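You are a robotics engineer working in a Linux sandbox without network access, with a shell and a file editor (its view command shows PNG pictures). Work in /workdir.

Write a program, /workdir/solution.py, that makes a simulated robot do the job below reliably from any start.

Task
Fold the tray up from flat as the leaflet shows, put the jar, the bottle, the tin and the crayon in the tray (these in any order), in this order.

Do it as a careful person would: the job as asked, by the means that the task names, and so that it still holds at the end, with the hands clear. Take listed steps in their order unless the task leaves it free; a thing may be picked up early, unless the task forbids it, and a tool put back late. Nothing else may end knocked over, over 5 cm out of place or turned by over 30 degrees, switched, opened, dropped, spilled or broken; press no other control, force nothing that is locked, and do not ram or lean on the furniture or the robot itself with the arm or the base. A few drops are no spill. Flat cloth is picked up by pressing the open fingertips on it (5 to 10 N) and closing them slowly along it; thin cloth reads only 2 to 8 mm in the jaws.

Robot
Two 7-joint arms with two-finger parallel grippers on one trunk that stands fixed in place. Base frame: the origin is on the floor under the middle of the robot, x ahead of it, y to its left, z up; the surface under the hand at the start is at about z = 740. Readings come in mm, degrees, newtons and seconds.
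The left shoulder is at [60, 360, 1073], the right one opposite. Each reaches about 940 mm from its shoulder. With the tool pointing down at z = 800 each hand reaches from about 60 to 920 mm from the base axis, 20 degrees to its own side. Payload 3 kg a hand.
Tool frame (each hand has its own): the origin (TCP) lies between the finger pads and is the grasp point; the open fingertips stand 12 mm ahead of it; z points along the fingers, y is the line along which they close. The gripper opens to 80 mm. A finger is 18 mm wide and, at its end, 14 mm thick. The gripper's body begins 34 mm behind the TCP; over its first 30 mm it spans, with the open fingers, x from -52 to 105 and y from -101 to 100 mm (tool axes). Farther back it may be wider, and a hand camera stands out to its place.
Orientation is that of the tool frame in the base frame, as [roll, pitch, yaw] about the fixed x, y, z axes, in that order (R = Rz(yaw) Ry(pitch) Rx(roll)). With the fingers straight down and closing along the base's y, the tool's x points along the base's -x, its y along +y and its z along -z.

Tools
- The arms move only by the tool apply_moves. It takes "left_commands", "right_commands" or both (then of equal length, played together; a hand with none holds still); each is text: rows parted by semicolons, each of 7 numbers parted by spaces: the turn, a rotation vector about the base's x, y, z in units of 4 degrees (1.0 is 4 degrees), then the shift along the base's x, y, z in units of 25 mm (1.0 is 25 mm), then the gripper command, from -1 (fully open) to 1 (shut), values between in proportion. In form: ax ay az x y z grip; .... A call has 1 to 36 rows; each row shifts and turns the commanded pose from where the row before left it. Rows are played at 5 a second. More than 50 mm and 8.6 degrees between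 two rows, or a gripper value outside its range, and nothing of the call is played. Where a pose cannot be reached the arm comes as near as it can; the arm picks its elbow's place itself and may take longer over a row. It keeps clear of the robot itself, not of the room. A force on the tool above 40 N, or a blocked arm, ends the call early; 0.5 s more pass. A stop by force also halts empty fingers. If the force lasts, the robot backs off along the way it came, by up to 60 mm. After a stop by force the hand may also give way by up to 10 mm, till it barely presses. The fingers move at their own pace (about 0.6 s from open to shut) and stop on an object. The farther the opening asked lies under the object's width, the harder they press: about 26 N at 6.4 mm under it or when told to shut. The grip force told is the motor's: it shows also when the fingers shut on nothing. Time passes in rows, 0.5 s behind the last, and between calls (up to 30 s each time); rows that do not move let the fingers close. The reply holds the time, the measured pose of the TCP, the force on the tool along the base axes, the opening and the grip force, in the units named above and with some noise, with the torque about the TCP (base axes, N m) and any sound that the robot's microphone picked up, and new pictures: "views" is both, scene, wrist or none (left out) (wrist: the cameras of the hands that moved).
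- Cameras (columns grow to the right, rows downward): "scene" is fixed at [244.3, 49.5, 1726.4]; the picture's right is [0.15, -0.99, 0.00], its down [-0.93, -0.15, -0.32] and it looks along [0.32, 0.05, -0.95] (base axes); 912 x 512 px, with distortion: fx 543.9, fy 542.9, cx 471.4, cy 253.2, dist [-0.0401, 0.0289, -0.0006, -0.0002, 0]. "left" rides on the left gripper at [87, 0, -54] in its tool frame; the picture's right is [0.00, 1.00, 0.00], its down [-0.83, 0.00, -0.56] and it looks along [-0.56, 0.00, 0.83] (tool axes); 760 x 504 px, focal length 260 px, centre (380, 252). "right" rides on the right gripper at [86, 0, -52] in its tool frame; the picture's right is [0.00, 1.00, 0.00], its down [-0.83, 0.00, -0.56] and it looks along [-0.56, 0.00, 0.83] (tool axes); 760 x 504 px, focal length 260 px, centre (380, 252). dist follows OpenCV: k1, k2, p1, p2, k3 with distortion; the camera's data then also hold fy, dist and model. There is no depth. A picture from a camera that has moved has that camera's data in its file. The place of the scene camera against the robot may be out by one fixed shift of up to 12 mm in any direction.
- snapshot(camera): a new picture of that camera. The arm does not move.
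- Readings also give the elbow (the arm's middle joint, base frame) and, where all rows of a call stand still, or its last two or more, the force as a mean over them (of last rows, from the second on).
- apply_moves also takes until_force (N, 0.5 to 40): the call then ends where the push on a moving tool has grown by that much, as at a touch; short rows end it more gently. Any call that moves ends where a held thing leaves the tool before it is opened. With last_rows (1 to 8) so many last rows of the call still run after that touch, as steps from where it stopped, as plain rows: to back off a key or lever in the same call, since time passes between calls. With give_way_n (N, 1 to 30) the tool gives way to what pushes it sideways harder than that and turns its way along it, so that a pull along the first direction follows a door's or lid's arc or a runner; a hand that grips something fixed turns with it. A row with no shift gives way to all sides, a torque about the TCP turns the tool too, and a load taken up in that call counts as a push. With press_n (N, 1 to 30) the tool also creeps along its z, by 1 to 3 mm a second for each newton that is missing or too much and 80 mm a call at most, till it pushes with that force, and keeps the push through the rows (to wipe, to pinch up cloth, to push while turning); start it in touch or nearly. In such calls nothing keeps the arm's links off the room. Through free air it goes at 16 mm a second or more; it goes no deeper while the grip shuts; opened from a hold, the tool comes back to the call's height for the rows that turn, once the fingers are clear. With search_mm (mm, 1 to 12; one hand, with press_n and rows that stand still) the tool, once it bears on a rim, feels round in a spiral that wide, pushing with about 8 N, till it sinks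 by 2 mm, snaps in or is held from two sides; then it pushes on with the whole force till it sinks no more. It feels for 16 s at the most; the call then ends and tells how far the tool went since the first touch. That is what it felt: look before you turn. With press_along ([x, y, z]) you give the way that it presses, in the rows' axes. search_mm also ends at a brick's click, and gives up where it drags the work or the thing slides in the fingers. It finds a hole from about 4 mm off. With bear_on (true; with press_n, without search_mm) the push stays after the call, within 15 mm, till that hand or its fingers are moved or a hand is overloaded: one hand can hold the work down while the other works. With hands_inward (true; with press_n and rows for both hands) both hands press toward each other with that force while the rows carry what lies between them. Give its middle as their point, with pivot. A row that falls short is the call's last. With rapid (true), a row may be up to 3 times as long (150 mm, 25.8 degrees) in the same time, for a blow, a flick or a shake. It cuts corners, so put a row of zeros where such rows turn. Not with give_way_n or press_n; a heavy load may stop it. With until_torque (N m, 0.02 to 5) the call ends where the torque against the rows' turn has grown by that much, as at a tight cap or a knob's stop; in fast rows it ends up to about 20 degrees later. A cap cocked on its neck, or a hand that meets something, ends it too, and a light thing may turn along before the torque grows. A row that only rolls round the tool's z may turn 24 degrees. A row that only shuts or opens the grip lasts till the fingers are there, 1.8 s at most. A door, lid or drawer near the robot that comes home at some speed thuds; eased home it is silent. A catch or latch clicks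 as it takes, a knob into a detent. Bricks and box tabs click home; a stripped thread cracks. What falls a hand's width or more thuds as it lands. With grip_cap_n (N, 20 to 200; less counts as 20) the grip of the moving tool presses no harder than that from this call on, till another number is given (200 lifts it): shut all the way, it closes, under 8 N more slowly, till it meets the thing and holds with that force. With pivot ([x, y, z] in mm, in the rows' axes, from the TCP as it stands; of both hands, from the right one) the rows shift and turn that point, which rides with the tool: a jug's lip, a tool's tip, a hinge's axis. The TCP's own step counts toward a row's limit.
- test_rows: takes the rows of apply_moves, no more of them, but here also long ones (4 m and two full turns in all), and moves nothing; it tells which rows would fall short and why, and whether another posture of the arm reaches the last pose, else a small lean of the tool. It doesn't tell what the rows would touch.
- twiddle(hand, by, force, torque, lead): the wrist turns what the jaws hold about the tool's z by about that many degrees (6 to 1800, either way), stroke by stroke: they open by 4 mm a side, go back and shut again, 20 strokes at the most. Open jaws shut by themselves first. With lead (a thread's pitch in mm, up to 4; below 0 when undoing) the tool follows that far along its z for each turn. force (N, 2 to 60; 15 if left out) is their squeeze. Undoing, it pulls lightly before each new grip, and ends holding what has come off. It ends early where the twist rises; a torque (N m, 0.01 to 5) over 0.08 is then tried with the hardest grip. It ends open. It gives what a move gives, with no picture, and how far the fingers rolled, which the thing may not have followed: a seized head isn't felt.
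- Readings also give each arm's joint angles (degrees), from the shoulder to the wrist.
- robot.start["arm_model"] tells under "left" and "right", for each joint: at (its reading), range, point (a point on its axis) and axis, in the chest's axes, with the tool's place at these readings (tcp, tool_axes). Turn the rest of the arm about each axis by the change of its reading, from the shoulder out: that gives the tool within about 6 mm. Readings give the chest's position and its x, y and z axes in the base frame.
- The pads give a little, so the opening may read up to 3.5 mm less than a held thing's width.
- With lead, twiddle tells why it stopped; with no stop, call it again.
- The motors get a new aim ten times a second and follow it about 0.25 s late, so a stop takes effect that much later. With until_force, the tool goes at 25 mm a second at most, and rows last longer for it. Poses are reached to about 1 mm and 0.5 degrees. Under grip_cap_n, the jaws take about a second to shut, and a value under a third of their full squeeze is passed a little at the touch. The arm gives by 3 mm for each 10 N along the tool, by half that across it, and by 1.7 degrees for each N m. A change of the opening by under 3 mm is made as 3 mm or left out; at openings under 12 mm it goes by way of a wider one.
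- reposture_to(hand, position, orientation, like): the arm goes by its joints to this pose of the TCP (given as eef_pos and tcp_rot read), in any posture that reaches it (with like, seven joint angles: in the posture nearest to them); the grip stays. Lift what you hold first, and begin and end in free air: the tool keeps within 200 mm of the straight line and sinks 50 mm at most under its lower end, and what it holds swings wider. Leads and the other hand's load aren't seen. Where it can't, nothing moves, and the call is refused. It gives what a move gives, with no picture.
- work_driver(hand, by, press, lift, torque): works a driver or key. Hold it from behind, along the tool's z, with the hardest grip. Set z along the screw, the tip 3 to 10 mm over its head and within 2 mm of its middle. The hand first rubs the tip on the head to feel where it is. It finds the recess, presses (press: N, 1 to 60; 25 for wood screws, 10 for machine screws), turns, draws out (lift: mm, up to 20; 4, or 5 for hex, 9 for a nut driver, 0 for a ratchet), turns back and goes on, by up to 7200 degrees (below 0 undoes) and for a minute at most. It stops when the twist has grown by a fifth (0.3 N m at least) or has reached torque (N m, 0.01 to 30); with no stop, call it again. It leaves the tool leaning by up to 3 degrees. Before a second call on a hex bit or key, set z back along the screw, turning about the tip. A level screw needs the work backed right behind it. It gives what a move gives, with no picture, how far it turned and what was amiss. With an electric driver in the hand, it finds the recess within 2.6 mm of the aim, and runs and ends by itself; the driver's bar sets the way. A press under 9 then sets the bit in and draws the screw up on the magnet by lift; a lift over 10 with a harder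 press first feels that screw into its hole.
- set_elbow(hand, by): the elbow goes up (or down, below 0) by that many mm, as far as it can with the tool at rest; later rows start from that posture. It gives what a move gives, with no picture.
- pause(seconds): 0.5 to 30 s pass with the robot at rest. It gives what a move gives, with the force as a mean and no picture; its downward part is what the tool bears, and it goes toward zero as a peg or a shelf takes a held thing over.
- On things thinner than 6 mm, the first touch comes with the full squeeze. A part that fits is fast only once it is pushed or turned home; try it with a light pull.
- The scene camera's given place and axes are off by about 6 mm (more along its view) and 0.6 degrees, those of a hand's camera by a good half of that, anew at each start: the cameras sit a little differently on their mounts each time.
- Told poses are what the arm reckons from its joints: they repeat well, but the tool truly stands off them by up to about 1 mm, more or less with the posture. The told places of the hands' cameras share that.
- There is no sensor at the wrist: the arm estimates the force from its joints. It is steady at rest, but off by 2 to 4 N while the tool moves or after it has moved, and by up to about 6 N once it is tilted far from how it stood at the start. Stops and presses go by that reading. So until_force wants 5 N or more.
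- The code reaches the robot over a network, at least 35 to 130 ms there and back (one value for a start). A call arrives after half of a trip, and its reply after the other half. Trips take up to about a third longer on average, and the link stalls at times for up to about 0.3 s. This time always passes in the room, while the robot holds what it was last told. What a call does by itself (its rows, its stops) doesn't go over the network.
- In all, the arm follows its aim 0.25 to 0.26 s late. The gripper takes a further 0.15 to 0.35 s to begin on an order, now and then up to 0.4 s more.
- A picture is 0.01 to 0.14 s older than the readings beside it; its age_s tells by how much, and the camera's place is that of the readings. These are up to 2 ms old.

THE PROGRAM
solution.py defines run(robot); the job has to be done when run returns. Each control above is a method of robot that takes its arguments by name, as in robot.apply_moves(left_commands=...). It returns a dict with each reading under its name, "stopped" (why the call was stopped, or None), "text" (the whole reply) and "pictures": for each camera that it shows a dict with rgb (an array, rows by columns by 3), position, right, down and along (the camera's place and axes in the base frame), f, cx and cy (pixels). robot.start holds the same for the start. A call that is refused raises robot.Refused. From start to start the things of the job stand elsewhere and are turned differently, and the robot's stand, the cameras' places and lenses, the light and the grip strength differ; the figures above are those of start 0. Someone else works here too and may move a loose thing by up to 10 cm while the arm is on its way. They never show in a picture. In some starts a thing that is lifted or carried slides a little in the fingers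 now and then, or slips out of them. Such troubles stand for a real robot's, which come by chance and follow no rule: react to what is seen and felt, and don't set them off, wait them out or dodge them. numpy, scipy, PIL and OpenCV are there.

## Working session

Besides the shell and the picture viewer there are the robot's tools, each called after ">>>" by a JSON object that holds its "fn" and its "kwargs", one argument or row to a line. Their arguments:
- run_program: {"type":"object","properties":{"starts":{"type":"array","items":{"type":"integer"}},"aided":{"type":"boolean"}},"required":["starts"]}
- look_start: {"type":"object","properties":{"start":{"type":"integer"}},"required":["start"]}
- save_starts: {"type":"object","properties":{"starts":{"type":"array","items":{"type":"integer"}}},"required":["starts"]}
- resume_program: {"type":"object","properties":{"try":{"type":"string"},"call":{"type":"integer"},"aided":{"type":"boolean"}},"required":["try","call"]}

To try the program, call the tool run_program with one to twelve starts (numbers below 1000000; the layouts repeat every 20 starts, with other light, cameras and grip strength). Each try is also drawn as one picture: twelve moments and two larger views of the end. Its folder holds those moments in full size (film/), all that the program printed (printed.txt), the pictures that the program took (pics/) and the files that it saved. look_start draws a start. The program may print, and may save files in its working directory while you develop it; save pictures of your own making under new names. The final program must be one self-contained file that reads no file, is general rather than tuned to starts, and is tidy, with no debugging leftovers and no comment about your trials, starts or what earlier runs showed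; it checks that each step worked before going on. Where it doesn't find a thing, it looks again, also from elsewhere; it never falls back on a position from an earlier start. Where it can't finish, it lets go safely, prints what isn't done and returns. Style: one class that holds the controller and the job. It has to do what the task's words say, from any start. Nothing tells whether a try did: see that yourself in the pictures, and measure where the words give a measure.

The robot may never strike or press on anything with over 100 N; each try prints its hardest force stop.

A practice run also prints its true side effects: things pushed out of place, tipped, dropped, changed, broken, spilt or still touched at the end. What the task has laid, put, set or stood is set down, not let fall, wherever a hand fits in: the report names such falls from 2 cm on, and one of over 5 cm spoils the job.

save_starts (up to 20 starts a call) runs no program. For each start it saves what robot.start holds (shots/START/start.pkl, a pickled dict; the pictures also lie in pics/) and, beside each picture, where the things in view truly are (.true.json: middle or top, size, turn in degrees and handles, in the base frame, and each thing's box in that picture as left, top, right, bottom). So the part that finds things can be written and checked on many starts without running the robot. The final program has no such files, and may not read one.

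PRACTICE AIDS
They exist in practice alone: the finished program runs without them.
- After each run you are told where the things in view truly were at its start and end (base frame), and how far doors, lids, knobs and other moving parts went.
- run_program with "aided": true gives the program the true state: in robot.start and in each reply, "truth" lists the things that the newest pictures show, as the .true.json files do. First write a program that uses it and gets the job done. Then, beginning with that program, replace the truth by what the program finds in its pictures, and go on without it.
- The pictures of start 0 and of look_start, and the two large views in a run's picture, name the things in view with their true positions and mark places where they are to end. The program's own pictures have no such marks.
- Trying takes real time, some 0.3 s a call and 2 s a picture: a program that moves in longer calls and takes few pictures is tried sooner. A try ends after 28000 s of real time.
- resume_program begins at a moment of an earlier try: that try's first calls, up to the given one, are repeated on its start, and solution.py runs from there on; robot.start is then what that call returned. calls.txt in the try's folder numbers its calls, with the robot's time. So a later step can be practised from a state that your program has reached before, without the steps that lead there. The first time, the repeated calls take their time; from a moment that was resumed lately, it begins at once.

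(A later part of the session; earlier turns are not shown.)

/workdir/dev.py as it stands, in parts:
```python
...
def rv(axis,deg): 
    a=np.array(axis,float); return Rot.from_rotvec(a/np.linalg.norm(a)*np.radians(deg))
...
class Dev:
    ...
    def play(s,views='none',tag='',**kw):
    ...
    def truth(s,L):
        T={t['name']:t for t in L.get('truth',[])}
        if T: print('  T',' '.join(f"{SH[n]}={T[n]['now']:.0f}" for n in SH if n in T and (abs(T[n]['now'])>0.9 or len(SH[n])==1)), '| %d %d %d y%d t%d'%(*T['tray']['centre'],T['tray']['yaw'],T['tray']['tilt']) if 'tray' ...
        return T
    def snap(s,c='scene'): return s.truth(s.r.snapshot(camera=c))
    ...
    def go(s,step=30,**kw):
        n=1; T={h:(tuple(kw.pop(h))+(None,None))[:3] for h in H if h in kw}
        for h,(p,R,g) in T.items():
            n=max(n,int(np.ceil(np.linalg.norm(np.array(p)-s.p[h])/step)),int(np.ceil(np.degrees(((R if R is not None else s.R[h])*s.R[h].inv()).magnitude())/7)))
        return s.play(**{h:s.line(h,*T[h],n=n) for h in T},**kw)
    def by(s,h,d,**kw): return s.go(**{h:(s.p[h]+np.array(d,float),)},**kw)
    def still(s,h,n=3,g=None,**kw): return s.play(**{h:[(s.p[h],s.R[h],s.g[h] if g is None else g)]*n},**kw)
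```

```bash
cd /workdir
cat >> dev.py <<'EOF'

Z=lambda a: rv([0,0,1],a)*D
G=lambda w: 1-w/40
class Tray:
    """frame: x=v (away from robot), y=u (left), z from board top"""
    def __init__(s,T):
        t=T['tray']; yaw=(t['yaw']+90+90)%180-90
        a=[(np.array(T[n]['centre'][:2]),sg) for n,sg in (('tray left outer wall',1),('tray right outer wall',-1)) if n in T and abs(T[n]['now'])<3]
        if len(a)==2:
            e=a[0][0]-a[1][0]; yaw=(np.degrees(np.arctan2(e[1],e[0]))-90+90)%180-90
        s.yaw=yaw; s.Q=rv([0,0,1],yaw); s.c=np.array([*t['centre'][:2],758.])
    def P(s,p): return s.c+s.Q.apply(p)
    def pose(s,p,R,pt=(0,0,0),g=None):
        """tool point pt at tray point p, with orientation R in the tray frame"""
        Rw=s.Q*R; return (s.P(p)-Rw.apply(pt),Rw,g)
EOF
cat > solution.py <<'EOF'
import sys; sys.path.insert(0,'/workdir')
from dev import *
TIP=12.6
def run(robot):
    d=Dev(robot)
    T={t['name']:t for t in robot.start['truth']}
    tr=Tray(T)
    d.go(left=tr.pose([-200,150,160],D,g=1),right=tr.pose([25,-200,200],Z(90),g=-1))
    RR=rv([0,1,0],-32)*Z(180)
    d.go(left=tr.pose([-230,230,160],D,g=1),right=tr.pose([30,0,50],RR,(-8.5,0,11.8),-1))
    d.go(right=tr.pose([30,0,8],RR,(-8.5,0,11.8),-1))
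    d.by('right',[0,0,-10],step=2,until_force=8,tag='touch')
    d.still('right',3,press_n=8,press_along=[0,0,-1],tag='rpress')
    d.by('right',[-33,0,0],step=3,press_n=8,press_along=[0,0,-1],tag='drag')
    d.by('right',[0,0,15],views='scene')
    tr=Tray(d.truth(d.last))
    d.go(right=tr.pose([26,-52,10],Z(180),(0,0,TIP),-1))
    d.go(right=tr.pose([26,-52,3.3],Z(180),(0,0,TIP),-1),step=3)
    d.still('right',5,press_n=30,press_along=[0,0,-1],bear_on=True,tag='rpress')
    tr=Tray(d.snap())
    lean=20; R=rv([0,1,0],-lean)*D; K=(-8.7,0,TIP)
    def at(phi,bias):
        a=np.radians(phi); e=np.array([-np.cos(a),0,np.sin(a)]); n=np.array([-np.sin(a),0,-np.cos(a)])
        b=np.radians(max(phi,90-lean)); s=np.array([-np.cos(b),0,np.sin(b)])
        return tr.pose(np.array([-66,92,1.5])+e*(60-bias)+n*1.5-s*10,R,K,1)
    p=at(0,-10)
    d.go(left=(p[0]+[0,0,50],p[1],1))
    d.go(left=p,step=15)
    d.go(left=at(0,2),step=4,tag='in')
    a0=0
    for a1 in (20,45,70,90,110,125):
        d.play(left=[at(a,2) for a in np.linspace(a0,a1,6)[1:]],tag='arc%d'%a1,views='scene'); a0=a1
        if a1>=90:
            d.play(left=[at(a,2) for a in np.linspace(a1,a1-50,6)[1:]],views='scene'); 
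            if a1<125: d.play(left=[at(a,2) for a in np.linspace(a1-50,a1,6)[1:]]); 
    robot.pause(seconds=15); d.snap()
EOF
```

```text
(no output)
```

>>> {"fn": "run_program", "kwargs": {
  "starts": [0],
  "aided": true
}}

```text
start 0: the program ran to its end; ended at 59 s after 27 calls; force stops 0; side effects: touch up is still touched; touch up front is still touched; picture: runs/016_start0/film.png
truly, at the start (base frame, mm): tray middle [610.0, 150.0, 759.0], turned -90.0 degrees; jar middle [660.0, 481.0, 784.0], turned -46.0 degrees; tray inside top [614.0, 150.0, 761.0], turned -90.0 degrees; bottle middle [771.0, -107.0, 784.0], turned 103.0 degrees; tin middle [570.0, 428.0, 770.0], turned -179.0 degrees; crayon middle [523.0, -148.0, 767.0], turned 35.0 degrees; tray left inner wall middle [610.0, 352.0, 759.0], turned to 0.0 degrees (shut 90.0, open 0.0); tray left wall top middle [610.0, 320.0, 759.0], turned to 0.0 degrees (shut 90.0, open 0.0); tray left front ear middle [516.0, 285.0, 759.0], turned to 0.0 degrees (shut 90.0, open 0.0); tray left outer wall middle [610.0, 287.0, 759.0], turned to 0.0 degrees (shut 90.0, open 0.0); tray right inner wall middle [610.0, -52.0, 759.0], turned to 0.0 degrees (shut 90.0, open 0.0); tray left back ear middle [704.0, 285.0, 759.0], turned to 0.0 degrees (shut 90.0, open 0.0); tray right wall top middle [610.0, -20.0, 759.0], turned to 0.0 degrees (shut 90.0, open 0.0); tray right outer wall middle [610.0, 12.0, 759.0], turned to 0.0 degrees (shut 90.0, open 0.0); tray right front ear middle [516.0, 15.0, 759.0], turned to 0.0 degrees (shut 90.0, open 0.0); tray front wall middle [514.0, 150.0, 759.0], turned to 0.0 degrees (shut 90.0, open 0.0)
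truly, at the end (base frame, mm): tray middle [589.0, 153.0, 759.0], turned -91.0 degrees; jar middle [660.0, 481.0, 784.0], turned -46.0 degrees; tray inside top [593.0, 153.0, 761.0], turned -91.0 degrees; bottle middle [771.0, -107.0, 784.0], turned 103.0 degrees; tin middle [570.0, 428.0, 770.0], turned -179.0 degrees; crayon middle [523.0, -148.0, 767.0], turned 35.0 degrees; tray left front ear middle [515.0, 288.0, 786.0], turned to 0.0 degrees (shut 90.0, open 0.0); touch-up tray board middle [635.0, 150.0, 749.0], turned -90.0 degrees; tray right outer wall middle [588.0, 15.0, 759.0], turned to 0.1 degrees (shut 90.0, open 0.0); tray back wall middle [685.0, 152.0, 760.0], turned to 0.1 degrees (shut 90.0, open 0.0); tray front wall middle [513.0, 153.0, 787.0], turned to 70.9 degrees (shut 90.0, open 0.0); tray right back ear middle [682.0, 17.0, 760.0], turned to 0.0 degrees (shut 90.0, open 0.0); tray right wall top middle [587.0, -17.0, 760.0], turned to -0.0 degrees (shut 90.0, open 0.0); tray left outer wall middle [591.0, 290.0, 759.0], turned to 0.0 degrees (shut 90.0, open 0.0); tray right front ear middle [512.0, 19.0, 786.0], turned to 0.0 degrees (shut 90.0, open 0.0); tray left wall top middle [591.0, 322.0, 759.0], turned to -0.0 degrees (shut 90.0, open 0.0)
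truly, parts that move: tray left inner wall turns from 90 (shut) to 0 (open) degrees: 0 at the start, 0 to 0 on the way, 0 at the end; tray left wall top turns from 90 (shut) to 0 (open) degrees: 0 at the start, 0 to 0 on the way, -0 at the end; tray left front ear turns from 90 (shut) to 0 (open) degrees: 0 at the start, 0 to 0 on the way, 0 at the end; tray left outer wall turns from 90 (shut) to 0 (open) degrees: 0 at the start, 0 to 0 on the way, 0 at the end; tray right inner wall turns from 90 (shut) to 0 (open) degrees: 0 at the start, 0 to 0 on the way, -0 at the end; tray left back ear turns from 90 (shut) to 0 (open) degrees: 0 at the start, 0 to 0 on the way, 0 at the end; tray right wall top turns from 90 (shut) to 0 (open) degrees: 0 at the start, 0 to 0 on the way, -0 at the end; tray right outer wall turns from 90 (shut) to 0 (open) degrees: 0 at the start, 0 to 0.1 on the way, 0.1 at the end
touch r 640.0 151.2 776.0 e -1.0 1.2 5.5 F 2 2 2 o80
  STOP row 5 (right hand): the force on the tool changed by as much as was a
rpress r 640.1 151.3 775.8 e 0.1 0.1 -0.2 F 1 -0 9 o80
drag r 609.5 150.8 775.9 e 2.4 -0.5 0.1 F 7 1 8 o80
  T F=0 B=0 | 585 150 759 y-90 t0
  T F=0 B=0 | 585 150 759 y-90 t0
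rpress r 609.5 98.6 773.0 e -1.5 0.6 -0.9 F -8 -7 31 o80
  T F=0 B=0 | 586 151 759 y-90 t0
in l 452.7 242.5 757.9 e 0.1 -0.0 0.4 F -4 2 1 o0
arc20 l 456.1 244.4 776.6 e 0.5 1.9 -0.8 F -2 1 -4 o0
  T F=16 B=0 | 588 152 759 y-91 t0
arc45 l 468.0 243.5 798.9 e -0.5 0.9 -0.0 F -6 3 -2 o0
  T F=40 B=0 | 589 152 759 y-91 t0
arc70 l 488.4 243.1 814.6 e -1.0 0.5 1.6 F -8 2 3 o0
  T F=66 B=0 | 589 152 759 y-91 t0
arc90 l 504.9 243.0 816.2 e -0.8 0.3 -0.2 F -4 -2 1 o0
  T F=84 B=0 | 589 152 759 y-91 t0
  T F=40 B=0 | 589 152 759 y-91 t0
arc110 l 521.5 242.5 814.9 e -0.7 -0.3 0.9 F -4 -1 0 o0
  T F=104 B=0 | 589 152 759 y-91 t0
  T F=57 B=0 | 589 152 759 y-91 t0
arc125 l 533.8 242.8 810.0 e 0.3 -0.0 1.5 F -3 1 4 o0
  T F=120 B=0 | 589 152 759 y-91 t0
  T F=71 B=0 | 589 152 759 y-91 t0
  T F=71 B=0 | 589 153 759 y-91 t0
```

```bash
cd /workdir; echo ------; cat dev.py; echo ------; cat solution.py; ls runs
```

```text
------
import numpy as np
from scipy.spatial.transform import Rotation as Rot
np.set_printoptions(precision=1,suppress=True)
H=('left','right')
def rpy(a): return Rot.from_euler('xyz',a,degrees=True)
def rv(axis,deg): 
    a=np.array(axis,float); return Rot.from_rotvec(a/np.linalg.norm(a)*np.radians(deg))
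def frame(z,y):
    z=np.array(z,float);z/=np.linalg.norm(z);y=np.array(y,float);y-=z*(y@z);y/=np.linalg.norm(y)
    return Rot.from_matrix(np.c_[np.cross(y,z),y,z])
def framex(z,x):
    z=np.array(z,float);z/=np.linalg.norm(z);x=np.array(x,float);x-=z*(x@z);x/=np.linalg.norm(x)
    return Rot.from_matrix(np.c_[x,np.cross(z,x),z])
D=frame([0,0,-1],[0,1,0])
SH={'tray front wall':'F','tray back wall':'B','tray left front ear':'LF','tray left back ear':'LB','tray right front ear':'RF','tray right back ear':'RB','tray left outer wall':'Lo','tray left wall top':'Lt','tray left inner wall':'Li','tray right outer wall':'Ro','tray right wall top':'Rt','tray right inner wall':'Ri'}
class Dev:
    def __init__(s,robot):
        s.r=robot; s.last=robot.start; s.p={}; s.R={}
        s.g={h:float(np.clip(1-s.last[h+'_opening']/40,-1,1)) for h in H}
        for h in H:
            if s.g[h]>0.9: s.g[h]=1
            s.sync(h)
    def sync(s,h):
        s.p[h]=np.array(s.last[h+'_eef_pos'],float); s.R[h]=rpy(s.last[h+'_tcp_rot'])
    def rows(s,h,path):
        out=[];p,R=s.p[h],s.R[h]
        for q,Q,g in path:
            out.append(' '.join('%.4f'%v for v in (*np.degrees((Q*R.inv()).as_rotvec())/4,*(np.array(q)-p)/25,g))); p,R=np.array(q,float),Q
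        s.p[h],s.R[h],s.g[h]=p,R,path[-1][2]
        return '; '.join(out)
    def play(s,views='none',tag='',**kw):
        T={h:kw.pop(h) for h in H if h in kw}
        n=len(next(iter(T.values())))
        for i in range(0,n,36):
            cmd={h+'_commands':s.rows(h,P[i:i+36]) for h,P in T.items()}
            s.last=s.r.apply_moves(views=views if i+36>=n else 'none',**cmd,**kw)
            if s.last['stopped']: break
        s.show(T,tag)
        if not s.last['stopped'] and 'press_n' not in kw and 'give_way_n' not in kw and max(np.linalg.norm(s.p[h]-s.last[h+'_eef_pos']) for h in T)>15:
            print(s.last['text']); s.snap(); raise SystemExit('fell short')
        if s.last['stopped'] or 'press_n' in kw:
            for h in T: s.sync(h)
        return s.last
    def show(s,T,tag=''):
        L=s.last
        for h in T:
            if tag: print(tag,h[0],'%.1f %.1f %.1f'%tuple(L[h+'_eef_pos']),'e %.1f %.1f %.1f'%tuple(np.array(L[h+'_eef_pos'])-s.p[h]),'F %.0f %.0f %.0f'%tuple(L[h+'_wrist_force']),'o%.0f'%L[h+'_opening'])
        for k in L:
            if not any(w in k for w in ('stopped','text','time_s','eef_pos','tcp_rot','wrist_','opening','grasp_force','joint angles','elbow','allow a turn','stops so far','mean force','still pressing','chest','truth','pictures')): print('    KEY',k,L[k])
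        if L['stopped']: print('  STOP',L['stopped'][11:80])
        for l in L['text'].split('\n'):
            if l.split(':')[0] not in L and not l.startswith('stopped'): print('    >>',l[:300])
        if L.get('pictures'): s.truth(L)
    def truth(s,L):
        T={t['name']:t for t in L.get('truth',[])}
        if T: print('  T',' '.join(f"{SH[n]}={T[n]['now']:.0f}" for n in SH if n in T and (abs(T[n]['now'])>0.9 or len(SH[n])==1)), '| %d %d %d y%d t%d'%(*T['tray']['centre'],T['tray']['yaw'],T['tray']['tilt']) if 'tray' in T else None)
        return T
    def snap(s,c='scene'): return s.truth(s.r.snapshot(camera=c))
    def line(s,h,p,R=None,g=None,n=1,frm=None):
        p0,R0=frm if frm else (s.p[h],s.R[h]); R=R0 if R is None else R; g=s.g[h] if g is None else g
        w=(R*R0.inv()).as_rotvec()
        return [(p0+(np.array(p)-p0)*k/n,Rot.from_rotvec(w*k/n)*R0,g) for k in range(1,n+1)]
    def go(s,step=30,**kw):
        n=1; T={h:(tuple(kw.pop(h))+(None,None))[:3] for h in H if h in kw}
        for h,(p,R,g) in T.items():
            n=max(n,int(np.ceil(np.linalg.norm(np.array(p)-s.p[h])/step)),int(np.ceil(np.degrees(((R if R is not None else s.R[h])*s.R[h].inv()).magnitude())/7)))
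        return s.play(**{h:s.line(h,*T[h],n=n) for h in T},**kw)
    def by(s,h,d,**kw): return s.go(**{h:(s.p[h]+np.array(d,float),)},**kw)
    def still(s,h,n=3,g=None,**kw): return s.play(**{h:[(s.p[h],s.R[h],s.g[h] if g is None else g)]*n},**kw)

Z=lambda a: rv([0,0,1],a)*D
G=lambda w: 1-w/40
class Tray:
    """frame: x=v (away from robot), y=u (left), z from board top"""
    def __init__(s,T):
        t=T['tray']; yaw=(t['yaw']+90+90)%180-90
        a=[(np.array(T[n]['centre'][:2]),sg) for n,sg in (('tray left outer wall',1),('tray right outer wall',-1)) if n in T and abs(T[n]['now'])<3]
        if len(a)==2:
            e=a[0][0]-a[1][0]; yaw=(np.degrees(np.arctan2(e[1],e[0]))-90+90)%180-90
        s.yaw=yaw; s.Q=rv([0,0,1],yaw); s.c=np.array([*t['centre'][:2],758.])
    def P(s,p): return s.c+s.Q.apply(p)
    def pose(s,p,R,pt=(0,0,0),g=None):
        """tool point pt at tray point p, with orientation R in the tray frame"""
        Rw=s.Q*R; return (s.P(p)-Rw.apply(pt),Rw,g)
------
import sys; sys.path.insert(0,'/workdir')
from dev import *
TIP=12.6
def run(robot):
    d=Dev(robot)
    T={t['name']:t for t in robot.start['truth']}
    tr=Tray(T)
    d.go(left=tr.pose([-200,150,160],D,g=1),right=tr.pose([25,-200,200],Z(90),g=-1))
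    RR=rv([0,1,0],-32)*Z(180)
    d.go(left=tr.pose([-230,230,160],D,g=1),right=tr.pose([30,0,50],RR,(-8.5,0,11.8),-1))
    d.go(right=tr.pose([30,0,8],RR,(-8.5,0,11.8),-1))
    d.by('right',[0,0,-10],step=2,until_force=8,tag='touch')
    d.still('right',3,press_n=8,press_along=[0,0,-1],tag='rpress')
    d.by('right',[-33,0,0],step=3,press_n=8,press_along=[0,0,-1],tag='drag')
    d.by('right',[0,0,15],views='scene')
    tr=Tray(d.truth(d.last))
    d.go(right=tr.pose([26,-52,10],Z(180),(0,0,TIP),-1))
    d.go(right=tr.pose([26,-52,3.3],Z(180),(0,0,TIP),-1),step=3)
    d.still('right',5,press_n=30,press_along=[0,0,-1],bear_on=True,tag='rpress')
    tr=Tray(d.snap())
    lean=20; R=rv([0,1,0],-lean)*D; K=(-8.7,0,TIP)
    def at(phi,bias):
        a=np.radians(phi); e=np.array([-np.cos(a),0,np.sin(a)]); n=np.array([-np.sin(a),0,-np.cos(a)])
        b=np.radians(max(phi,90-lean)); s=np.array([-np.cos(b),0,np.sin(b)])
        return tr.pose(np.array([-66,92,1.5])+e*(60-bias)+n*1.5-s*10,R,K,1)
    p=at(0,-10)
    d.go(left=(p[0]+[0,0,50],p[1],1))
    d.go(left=p,step=15)
    d.go(left=at(0,2),step=4,tag='in')
    a0=0
    for a1 in (20,45,70,90,110,125):
        d.play(left=[at(a,2) for a in np.linspace(a0,a1,6)[1:]],tag='arc%d'%a1,views='scene'); a0=a1
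        if a1>=90:
            d.play(left=[at(a,2) for a in np.linspace(a1,a1-50,6)[1:]],views='scene'); 
            if a1<125: d.play(left=[at(a,2) for a in np.linspace(a1-50,a1,6)[1:]]); 
    robot.pause(seconds=15); d.snap()
002_start0
003_start0
004_start0
005_start0
006_start0
007_start0
008_start0
009_start0
010_start0
011_start0
012_start0
013_start0
014_start0
015_start0
016_start0
```

View /workdir/start0/pics/000_scene.png

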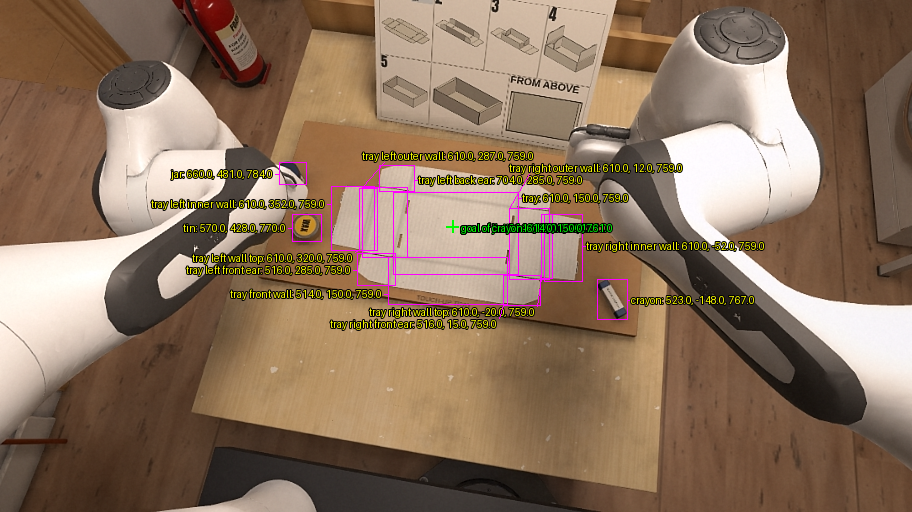

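```bash
cd /workdir; cat shots/0/pics/000_scene.true.json | head -c 6000; echo; cat vis.py; cat mont.py
```

```text
{"time_s": 0.0, "things": [{"name": "tray", "centre": [610.0, 150.0, 759.0], "size": [216.0, 133.0, 3.0], "yaw": -90.0, "tilt": 0, "foot_top_z": [758.0, 761.0], "box": [393, 192, 518, 274]}, {"name": "jar", "centre": [660.0, 481.0, 784.0], "size": [45.0, 45.0, 52.0], "yaw": -46.0, "tilt": 0, "foot_top_z": [758.0, 809.0], "box": [279, 162, 306, 184]}, {"name": "tray inside", "top": [614.0, 150.0, 761.0], "size": [172.0, 106.0], "yaw": -90.0}, {"name": "bottle", "centre": [771.0, -107.0, 784.0], "size": [33.0, 33.0, 52.0], "yaw": 103.0, "tilt": 0, "foot_top_z": [758.0, 810.0]}, {"name": "tin", "centre": [570.0, 428.0, 770.0], "size": [50.0, 50.0, 24.0], "yaw": -179.0, "tilt": 0, "foot_top_z": [758.0, 781.0], "box": [292, 214, 321, 241]}, {"name": "crayon", "centre": [523.0, -148.0, 767.0], "size": [70.0, 18.0, 18.0], "yaw": 35.0, "tilt": 0, "foot_top_z": [758.0, 776.0], "box": [597, 279, 627, 319]}, {"name": "tray left inner wall", "centre": [610.0, 352.0, 759.0], "handles": [[610.0, 372.0, 759.0]], "moves": "turns", "axis": [1.0, 0.0, 0.0], "pivot": [610.0, 323.0, 759.0], "now": 0.0, "shut_open": [90.0, 0.0], "box": [331, 186, 374, 250]}, {"name": "tray left wall top", "centre": [610.0, 320.0, 759.0], "moves": "turns", "axis": [1.0, 0.0, 0.0], "pivot": [610.0, 316.0, 759.0], "now": 0.0, "shut_open": [90.0, 0.0], "box": [359, 188, 377, 250]}, {"name": "tray left front ear", "centre": [516.0, 285.0, 759.0], "handles": [[520.0, 309.0, 759.0]], "moves": "turns", "axis": [1.0, 0.0, 0.0], "pivot": [514.0, 255.0, 759.0], "now": 0.0, "shut_open": [90.0, 0.0], "box": [357, 253, 395, 285]}, {"name": "tray left outer wall", "centre": [610.0, 287.0, 759.0], "moves": "turns",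 "axis": [1.0, 0.0, 0.0], "pivot": [610.0, 258.0, 759.0], "now": 0.0, "shut_open": [90.0, 0.0], "box": [362, 187, 407, 257]}, {"name": "tray right inner wall", "centre": [610.0, -52.0, 759.0], "handles": [[610.0, -73.0, 759.0]], "moves": "turns", "axis": [-1.0, 0.0, 0.0], "pivot": [610.0, -23.0, 759.0], "now": 0.0, "shut_open": [90.0, 0.0], "box": [544, 214, 582, 281]}, {"name": "tray left back ear", "centre": [704.0, 285.0, 759.0], "handles": [[700.0, 309.0, 759.0]], "moves": "turns", "axis": [1.0, 0.0, 0.0], "pivot": [706.0, 255.0, 759.0], "now": 0.0, "shut_open": [90.0, 0.0], "box": [379, 165, 414, 191]}, {"name": "tray right wall top", "centre": [610.0, -20.0, 759.0], "moves": "turns", "axis": [-1.0, 0.0, 0.0], "pivot": [610.0, -16.0, 759.0], "now": 0.0, "shut_open": [90.0, 0.0], "box": [541, 214, 552, 278]}, {"name": "tray right outer wall", "centre": [610.0, 12.0, 759.0], "moves": "turns", "axis": [-1.0, 0.0, 0.0], "pivot": [610.0, 42.0, 759.0], "now": 0.0, "shut_open": [90.0, 0.0], "box": [509, 208, 549, 279]}, {"name": "tray right front ear", "centre": [516.0, 15.0, 759.0], "handles": [[520.0, -10.0, 759.0]], "moves": "turns", "axis": [-1.0, 0.0, 0.0], "pivot": [514.0, 45.0, 759.0], "now": 0.0, "shut_open": [90.0, 0.0], "box": [503, 275, 540, 305]}, {"name": "tray front wall", "centre": [514.0, 150.0, 759.0], "moves": "turns", "axis": [0.0, 1.0, 0.0], "pivot": [544.0, 150.0, 759.0], "now": 0.0, "shut_open": [90.0, 0.0], "box": [388, 257, 507, 304]}]}
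import cv2, numpy as np, json
def load(path):
    c=json.load(open(path+'.json')); c={k:(np.array(v,float) if isinstance(v,list) else v) for k,v in c.items()}
    c['rgb']=cv2.imread(path+'.png')[:,:,::-1].copy(); return c
def project(c,P):
    d=np.asarray(P,float)-c['position']; z=d@c['along']; z=np.where(z>1,z,np.nan)
    x=d@c['right']/z; y=d@c['down']/z
    if 'dist' in c:
        k1,k2,p1,p2,k3=c['dist']; r=x*x+y*y; g=1+k1*r+k2*r*r+k3*r**3
        x,y=x*g+2*p1*x*y+p2*(r+2*x*x), y*g+p1*(r+2*y*y)+2*p2*x*y
    return np.stack([c['cx']+c['f']*x,c['cy']+c.get('fy',c['f'])*y],-1)
def rect(c,x0,x1,y0,y1,z,s):
    X,Y=np.meshgrid(np.arange(x1,x0,-1/s),np.arange(y1,y0,-1/s),indexing='ij')
    uv=np.nan_to_num(project(c,np.stack([X,Y,0*X+z],-1)),nan=-9).astype(np.float32)
    return cv2.remap(c['rgb'],uv[...,0],uv[...,1],cv2.INTER_CUBIC)
import sys,glob,cv2,numpy as np
# mont.py run camera [cols] [scale] [x0 y0 x1 y1] ; optional IDX env
import os
run=glob.glob('runs/%s*'%sys.argv[1])[0]; cam=sys.argv[2]
cols=int(sys.argv[3]) if len(sys.argv)>3 else 3; sc=float(sys.argv[4]) if len(sys.argv)>4 else 0.5
box=list(map(int,sys.argv[5:9])) if len(sys.argv)>8 else None
fs=sorted(glob.glob(f'{run}/film/*.png' if cam=='film' else f'{run}/pics/*_{cam}.png'))
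if 'IDX' in os.environ: fs=eval('[fs[i] for i in %s]'%os.environ['IDX']) if ',' in os.environ['IDX'] and ':' not in os.environ['IDX'] else eval('fs[%s]'%os.environ['IDX'])
ims=[]
for f in fs:
    a=cv2.imread(f)
    if box: a=a[box[1]:box[3],box[0]:box[2]]
    a=cv2.resize(a,None,fx=sc,fy=sc,interpolation=cv2.INTER_AREA if sc<1 else cv2.INTER_CUBIC)
    cv2.putText(a,os.path.basename(f)[:-4],(3,14),0,0.45,(0,0,255),1); ims.append(a)
while len(ims)%cols: ims.append(ims[0]*0)
cv2.imwrite('tmp/m.jpg',np.vstack([np.hstack(ims[i:i+cols]) for i in range(0,len(ims),cols)]))
```

```bash
cd /workdir; cat > solution.py <<'EOF'
import sys; sys.path.insert(0,'/workdir')
from dev import *
TIP=12.6
def run(robot):
    d=Dev(robot)
    T={t['name']:t for t in robot.start['truth']}
    tr=Tray(T)
    d.go(left=tr.pose([-200,150,160],D,g=1),right=tr.pose([25,-200,200],Z(90),g=-1))
    d.go(right=tr.pose([26,-52,60],Z(180),(0,0,TIP),-1))
    d.go(right=tr.pose([26,-52,8],Z(180),(0,0,TIP),-1))
    d.go(right=tr.pose([26,-52,3.3],Z(180),(0,0,TIP),-1),step=3)
    d.still('right',5,press_n=30,press_along=[0,0,-1],bear_on=True,tag='rpress')
    tr=Tray(d.snap())
    K=(-8.7,0,TIP); R=D
    d.go(left=tr.pose([-133,92,40],R,K,1))
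    d.go(left=tr.pose([-133,92,3],R,K,1),step=15)
    d.by('left',[0,0,-6],step=1,until_force=8,tag='touch')
    d.still('left',3,tag='rest')
    for i in range(4):
        d.by('left',[0,0,0.8]); d.still('left',3,tag='up')
EOF
```

```text
(no output)
```

>>> {"fn": "run_program", "kwargs": {
  "starts": [0],
  "aided": true
}}

```text
start 0: the program ran to its end; ended at 25 s after 18 calls; force stops 0; side effects: touch up is still touched; picture: runs/017_start0/film.png
truly, at the start (base frame, mm): tray middle [610.0, 150.0, 759.0], turned -90.0 degrees; jar middle [660.0, 481.0, 784.0], turned -46.0 degrees; tray inside top [614.0, 150.0, 761.0], turned -90.0 degrees; bottle middle [771.0, -107.0, 784.0], turned 103.0 degrees; tin middle [570.0, 428.0, 770.0], turned -179.0 degrees; crayon middle [523.0, -148.0, 767.0], turned 35.0 degrees; tray left inner wall middle [610.0, 352.0, 759.0], turned to 0.0 degrees (shut 90.0, open 0.0); tray left wall top middle [610.0, 320.0, 759.0], turned to 0.0 degrees (shut 90.0, open 0.0); tray left front ear middle [516.0, 285.0, 759.0], turned to 0.0 degrees (shut 90.0, open 0.0); tray left outer wall middle [610.0, 287.0, 759.0], turned to 0.0 degrees (shut 90.0, open 0.0); tray right inner wall middle [610.0, -52.0, 759.0], turned to 0.0 degrees (shut 90.0, open 0.0); tray left back ear middle [704.0, 285.0, 759.0], turned to 0.0 degrees (shut 90.0, open 0.0); tray right wall top middle [610.0, -20.0, 759.0], turned to 0.0 degrees (shut 90.0, open 0.0); tray right outer wall middle [610.0, 12.0, 759.0], turned to 0.0 degrees (shut 90.0, open 0.0); tray right front ear middle [516.0, 15.0, 759.0], turned to 0.0 degrees (shut 90.0, open 0.0); tray front wall middle [514.0, 150.0, 759.0], turned to 0.0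 degrees (shut 90.0, open 0.0)
truly, at the end (base frame, mm): tray middle [612.0, 151.0, 759.0], turned -90.0 degrees; jar middle [660.0, 481.0, 784.0], turned -46.0 degrees; tray inside top [616.0, 151.0, 761.0], turned -90.0 degrees; bottle middle [771.0, -107.0, 784.0], turned 103.0 degrees; tin middle [570.0, 428.0, 770.0], turned -179.0 degrees; crayon middle [523.0, -148.0, 767.0], turned 35.0 degrees; touch-up tray board middle [635.0, 150.0, 749.0], turned -90.0 degrees; tray left front ear middle [517.0, 286.0, 760.0], turned to 0.0 degrees (shut 90.0, open 0.0); tray back wall middle [707.0, 151.0, 759.0], turned to 0.0 degrees (shut 90.0, open 0.0); tray right outer wall middle [612.0, 14.0, 759.0], turned to 0.0 degrees (shut 90.0, open 0.0); tray front wall middle [516.0, 151.0, 759.0], turned to 0.0 degrees (shut 90.0, open 0.0); tray right back ear middle [706.0, 17.0, 759.0], turned to 0.0 degrees (shut 90.0, open 0.0); tray right wall top middle [612.0, -19.0, 760.0], turned to -0.0 degrees (shut 90.0, open 0.0); tray right front ear middle [518.0, 17.0, 759.0], turned to 0.0 degrees (shut 90.0, open 0.0); tray left outer wall middle [612.0, 289.0, 759.0], turned to 0.0 degrees (shut 90.0, open 0.0); tray right inner wall middle [612.0, -50.0, 760.0], turned to -0.0 degrees (shut 90.0, open 0.0)
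truly, parts that move: tray left inner wall turns from 90 (shut) to 0 (open) degrees: 0 at the start, 0 to 0 on the way, 0 at the end; tray left wall top turns from 90 (shut) to 0 (open) degrees: 0 at the start, 0 to 0 on the way, 0 at the end; tray left front ear turns from 90 (shut) to 0 (open) degrees: 0 at the start, 0 to 0 on the way, 0 at the end; tray left outer wall turns from 90 (shut) to 0 (open) degrees: 0 at the start, 0 to 0 on the way, 0 at the end; tray right inner wall turns from 90 (shut) to 0 (open) degrees: 0 at the start, 0 to 0 on the way, -0 at the end; tray left back ear turns from 90 (shut) to 0 (open) degrees: 0 at the start, 0 to 0 on the way, 0 at the end; tray right wall top turns from 90 (shut) to 0 (open) degrees: 0 at the start, 0 to 0 on the way, -0 at the end; tray right outer wall turns from 90 (shut) to 0 (open) degrees: 0 at the start, 0 to 0 on the way, 0 at the end
rpress r 637.4 99.5 773.0 e 1.4 1.5 -0.9 F -6 -6 28 o80
  T F=0 B=0 | 611 151 759 y-90 t0
touch l 469.3 243.1 770.3 e 0.0 0.1 2.7 F -1 0 -1 o0
  STOP row 6 (left hand): the force on the tool changed by as much as was as
rest l 469.1 243.1 770.3 e -0.2 0.0 0.0 F -0 0 -1 o0
up l 469.0 242.4 771.1 e -0.3 -0.7 0.0 F -0 0 -2 o0
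up l 469.0 242.4 771.1 e -0.3 -0.7 -0.8 F -0 0 -2 o0
up l 469.0 243.2 772.7 e -0.3 0.1 0.0 F -1 -1 -2 o0
up l 469.0 243.2 772.7 e -0.3 0.1 -0.8 F -1 -1 -2 o0
```

```bash
cd /workdir; cat runs/017_start0/calls.txt | cut -c1-150; cat > solution.py <<'EOF'
import sys; sys.path.insert(0,'/workdir')
from dev import *
TIP=12.6
def run(robot):
    d=Dev(robot)
    d.by('left',[12,0,0.3],step=1.5,until_force=12,tag='edge')
    d.still('left',3,tag='rest')
    d.snap()
    p0=d.p['left'].copy()
    for bias in (3,):
        def at(phi):
            a=np.radians(phi)
            return (p0+[60*(1-np.cos(a))+bias,0,60*np.sin(a)],D,1)
        d.go(left=at(0),step=1.5,tag='load')
        a0=0
        for a1 in (4,8,16,30,45):
            d.play(left=[at(a) for a in np.linspace(a0,a1,4)[1:]],tag='arc%d'%a1,views='scene'); a0=a1
EOF
```

```text
1 3.2 s apply_moves
2 6.5 s apply_moves
3 7.5 s apply_moves
4 8.5 s apply_moves
5 10.1 s apply_moves
6 10.2 s snapshot
7 12.0 s apply_moves
8 13.3 s apply_moves
9 15.3 s apply_moves
10 16.5 s apply_moves
11 17.4 s apply_moves
12 18.6 s apply_moves
13 19.4 s apply_moves
14 20.6 s apply_moves
15 21.5 s apply_moves
16 22.7 s apply_moves
17 23.5 s apply_moves
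18 24.7 s apply_moves
```

>>> {"fn": "resume_program", "kwargs": {
  "try": "017_start0",
  "call": 10,
  "aided": true
}}

```text
start 0: the program ran to its end; ended at 28 s after 9 calls; force stops 0; side effects: touch up is still touched; picture: runs/018_start0/film.png
truly, at the start (base frame, mm): tray middle [610.0, 150.0, 759.0], turned -90.0 degrees; jar middle [660.0, 481.0, 784.0], turned -46.0 degrees; tray inside top [614.0, 150.0, 761.0], turned -90.0 degrees; bottle middle [771.0, -107.0, 784.0], turned 103.0 degrees; tin middle [570.0, 428.0, 770.0], turned -179.0 degrees; crayon middle [523.0, -148.0, 767.0], turned 35.0 degrees; tray left inner wall middle [610.0, 352.0, 759.0], turned to 0.0 degrees (shut 90.0, open 0.0); tray left wall top middle [610.0, 320.0, 759.0], turned to 0.0 degrees (shut 90.0, open 0.0); tray left front ear middle [516.0, 285.0, 759.0], turned to 0.0 degrees (shut 90.0, open 0.0); tray left outer wall middle [610.0, 287.0, 759.0], turned to 0.0 degrees (shut 90.0, open 0.0); tray right inner wall middle [610.0, -52.0, 759.0], turned to 0.0 degrees (shut 90.0, open 0.0); tray left back ear middle [704.0, 285.0, 759.0], turned to 0.0 degrees (shut 90.0, open 0.0); tray right wall top middle [610.0, -20.0, 759.0], turned to 0.0 degrees (shut 90.0, open 0.0); tray right outer wall middle [610.0, 12.0, 759.0], turned to 0.0 degrees (shut 90.0, open 0.0); tray right front ear middle [516.0, 15.0, 759.0], turned to 0.0 degrees (shut 90.0, open 0.0); tray front wall middle [514.0, 150.0, 759.0], turned to 0.0 degrees (shut 90.0, open 0.0)
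truly, at the end (base frame, mm): tray middle [614.0, 152.0, 759.0], turned -91.0 degrees; jar middle [660.0, 481.0, 784.0], turned -46.0 degrees; tray inside top [618.0, 152.0, 761.0], turned -91.0 degrees; bottle middle [771.0, -107.0, 784.0], turned 103.0 degrees; tin middle [570.0, 428.0, 770.0], turned -179.0 degrees; crayon middle [523.0, -148.0, 767.0], turned 35.0 degrees; touch-up tray board middle [635.0, 150.0, 749.0], turned -90.0 degrees; tray left front ear middle [521.0, 287.0, 760.0], turned to 0.0 degrees (shut 90.0, open 0.0); tray back wall middle [709.0, 151.0, 759.0], turned to 0.0 degrees (shut 90.0, open 0.0); tray right outer wall middle [612.0, 14.0, 759.0], turned to 0.0 degrees (shut 90.0, open 0.0); tray front wall middle [518.0, 153.0, 760.0], turned to 1.3 degrees (shut 90.0, open 0.0); tray right back ear middle [706.0, 16.0, 759.0], turned to 0.0 degrees (shut 90.0, open 0.0); tray right wall top middle [612.0, -18.0, 760.0], turned to -0.0 degrees (shut 90.0, open 0.0); tray left outer wall middle [615.0, 289.0, 759.0], turned to 0.0 degrees (shut 90.0, open 0.0); tray right front ear middle [518.0, 18.0, 760.0], turned to 0.0 degrees (shut 90.0, open 0.0); tray left wall top middle [615.0, 322.0, 760.0], turned to -0.0 degrees (shut 90.0, open 0.0)
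truly, parts that move: tray left inner wall turns from 90 (shut) to 0 (open) degrees: 0 at the start, 0 to 0 on the way, 0 at the end; tray left wall top turns from 90 (shut) to 0 (open) degrees: 0 at the start, 0 to 0 on the way, -0 at the end; tray left front ear turns from 90 (shut) to 0 (open) degrees: 0 at the start, 0 to 0 on the way, 0 at the end; tray left outer wall turns from 90 (shut) to 0 (open) degrees: 0 at the start, 0 to 0 on the way, 0 at the end; tray right inner wall turns from 90 (shut) to 0 (open) degrees: 0 at the start, 0 to 0 on the way, -0 at the end; tray left back ear turns from 90 (shut) to 0 (open) degrees: 0 at the start, 0 to 0 on the way, 0 at the end; tray right wall top turns from 90 (shut) to 0 (open) degrees: 0 at the start, 0 to 0 on the way, -0 at the end; tray right outer wall turns from 90 (shut) to 0 (open) degrees: 0 at the start, 0 to 0 on the way, 0 at the end
edge l 479.1 243.5 770.4 e -2.0 0.6 -0.2 F -6 -0 -1 o0
rest l 479.2 243.6 770.4 e -1.9 0.7 -0.2 F -6 0 -1 o0
  T F=0 B=0 | 612 151 759 y-90 t0
load l 480.6 243.9 770.6 e -3.5 1.0 0.0 F -12 2 2 o0
arc4 l 481.2 244.3 773.1 e -3.0 1.4 -1.7 F -6 2 -2 o0
  T F=2 B=0 | 613 152 759 y-91 t0
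arc8 l 484.6 243.1 778.7 e -0.1 0.2 -0.3 F -2 -1 -0 o0
  T F=1 B=0 | 614 152 759 y-91 t0
arc16 l 486.0 243.2 787.5 e -0.4 0.3 0.4 F -2 0 -0 o0
  T F=1 B=0 | 614 152 759 y-91 t0
arc30 l 491.8 243.9 800.2 e -0.3 1.0 -0.4 F -1 -2 -0 o0
  T F=1 B=0 | 614 152 759 y-91 t0
arc45 l 501.3 243.6 812.5 e -0.4 0.7 -0.5 F -1 -2 -1 o0
  T F=1 B=0 | 614 152 759 y-91 t0
```

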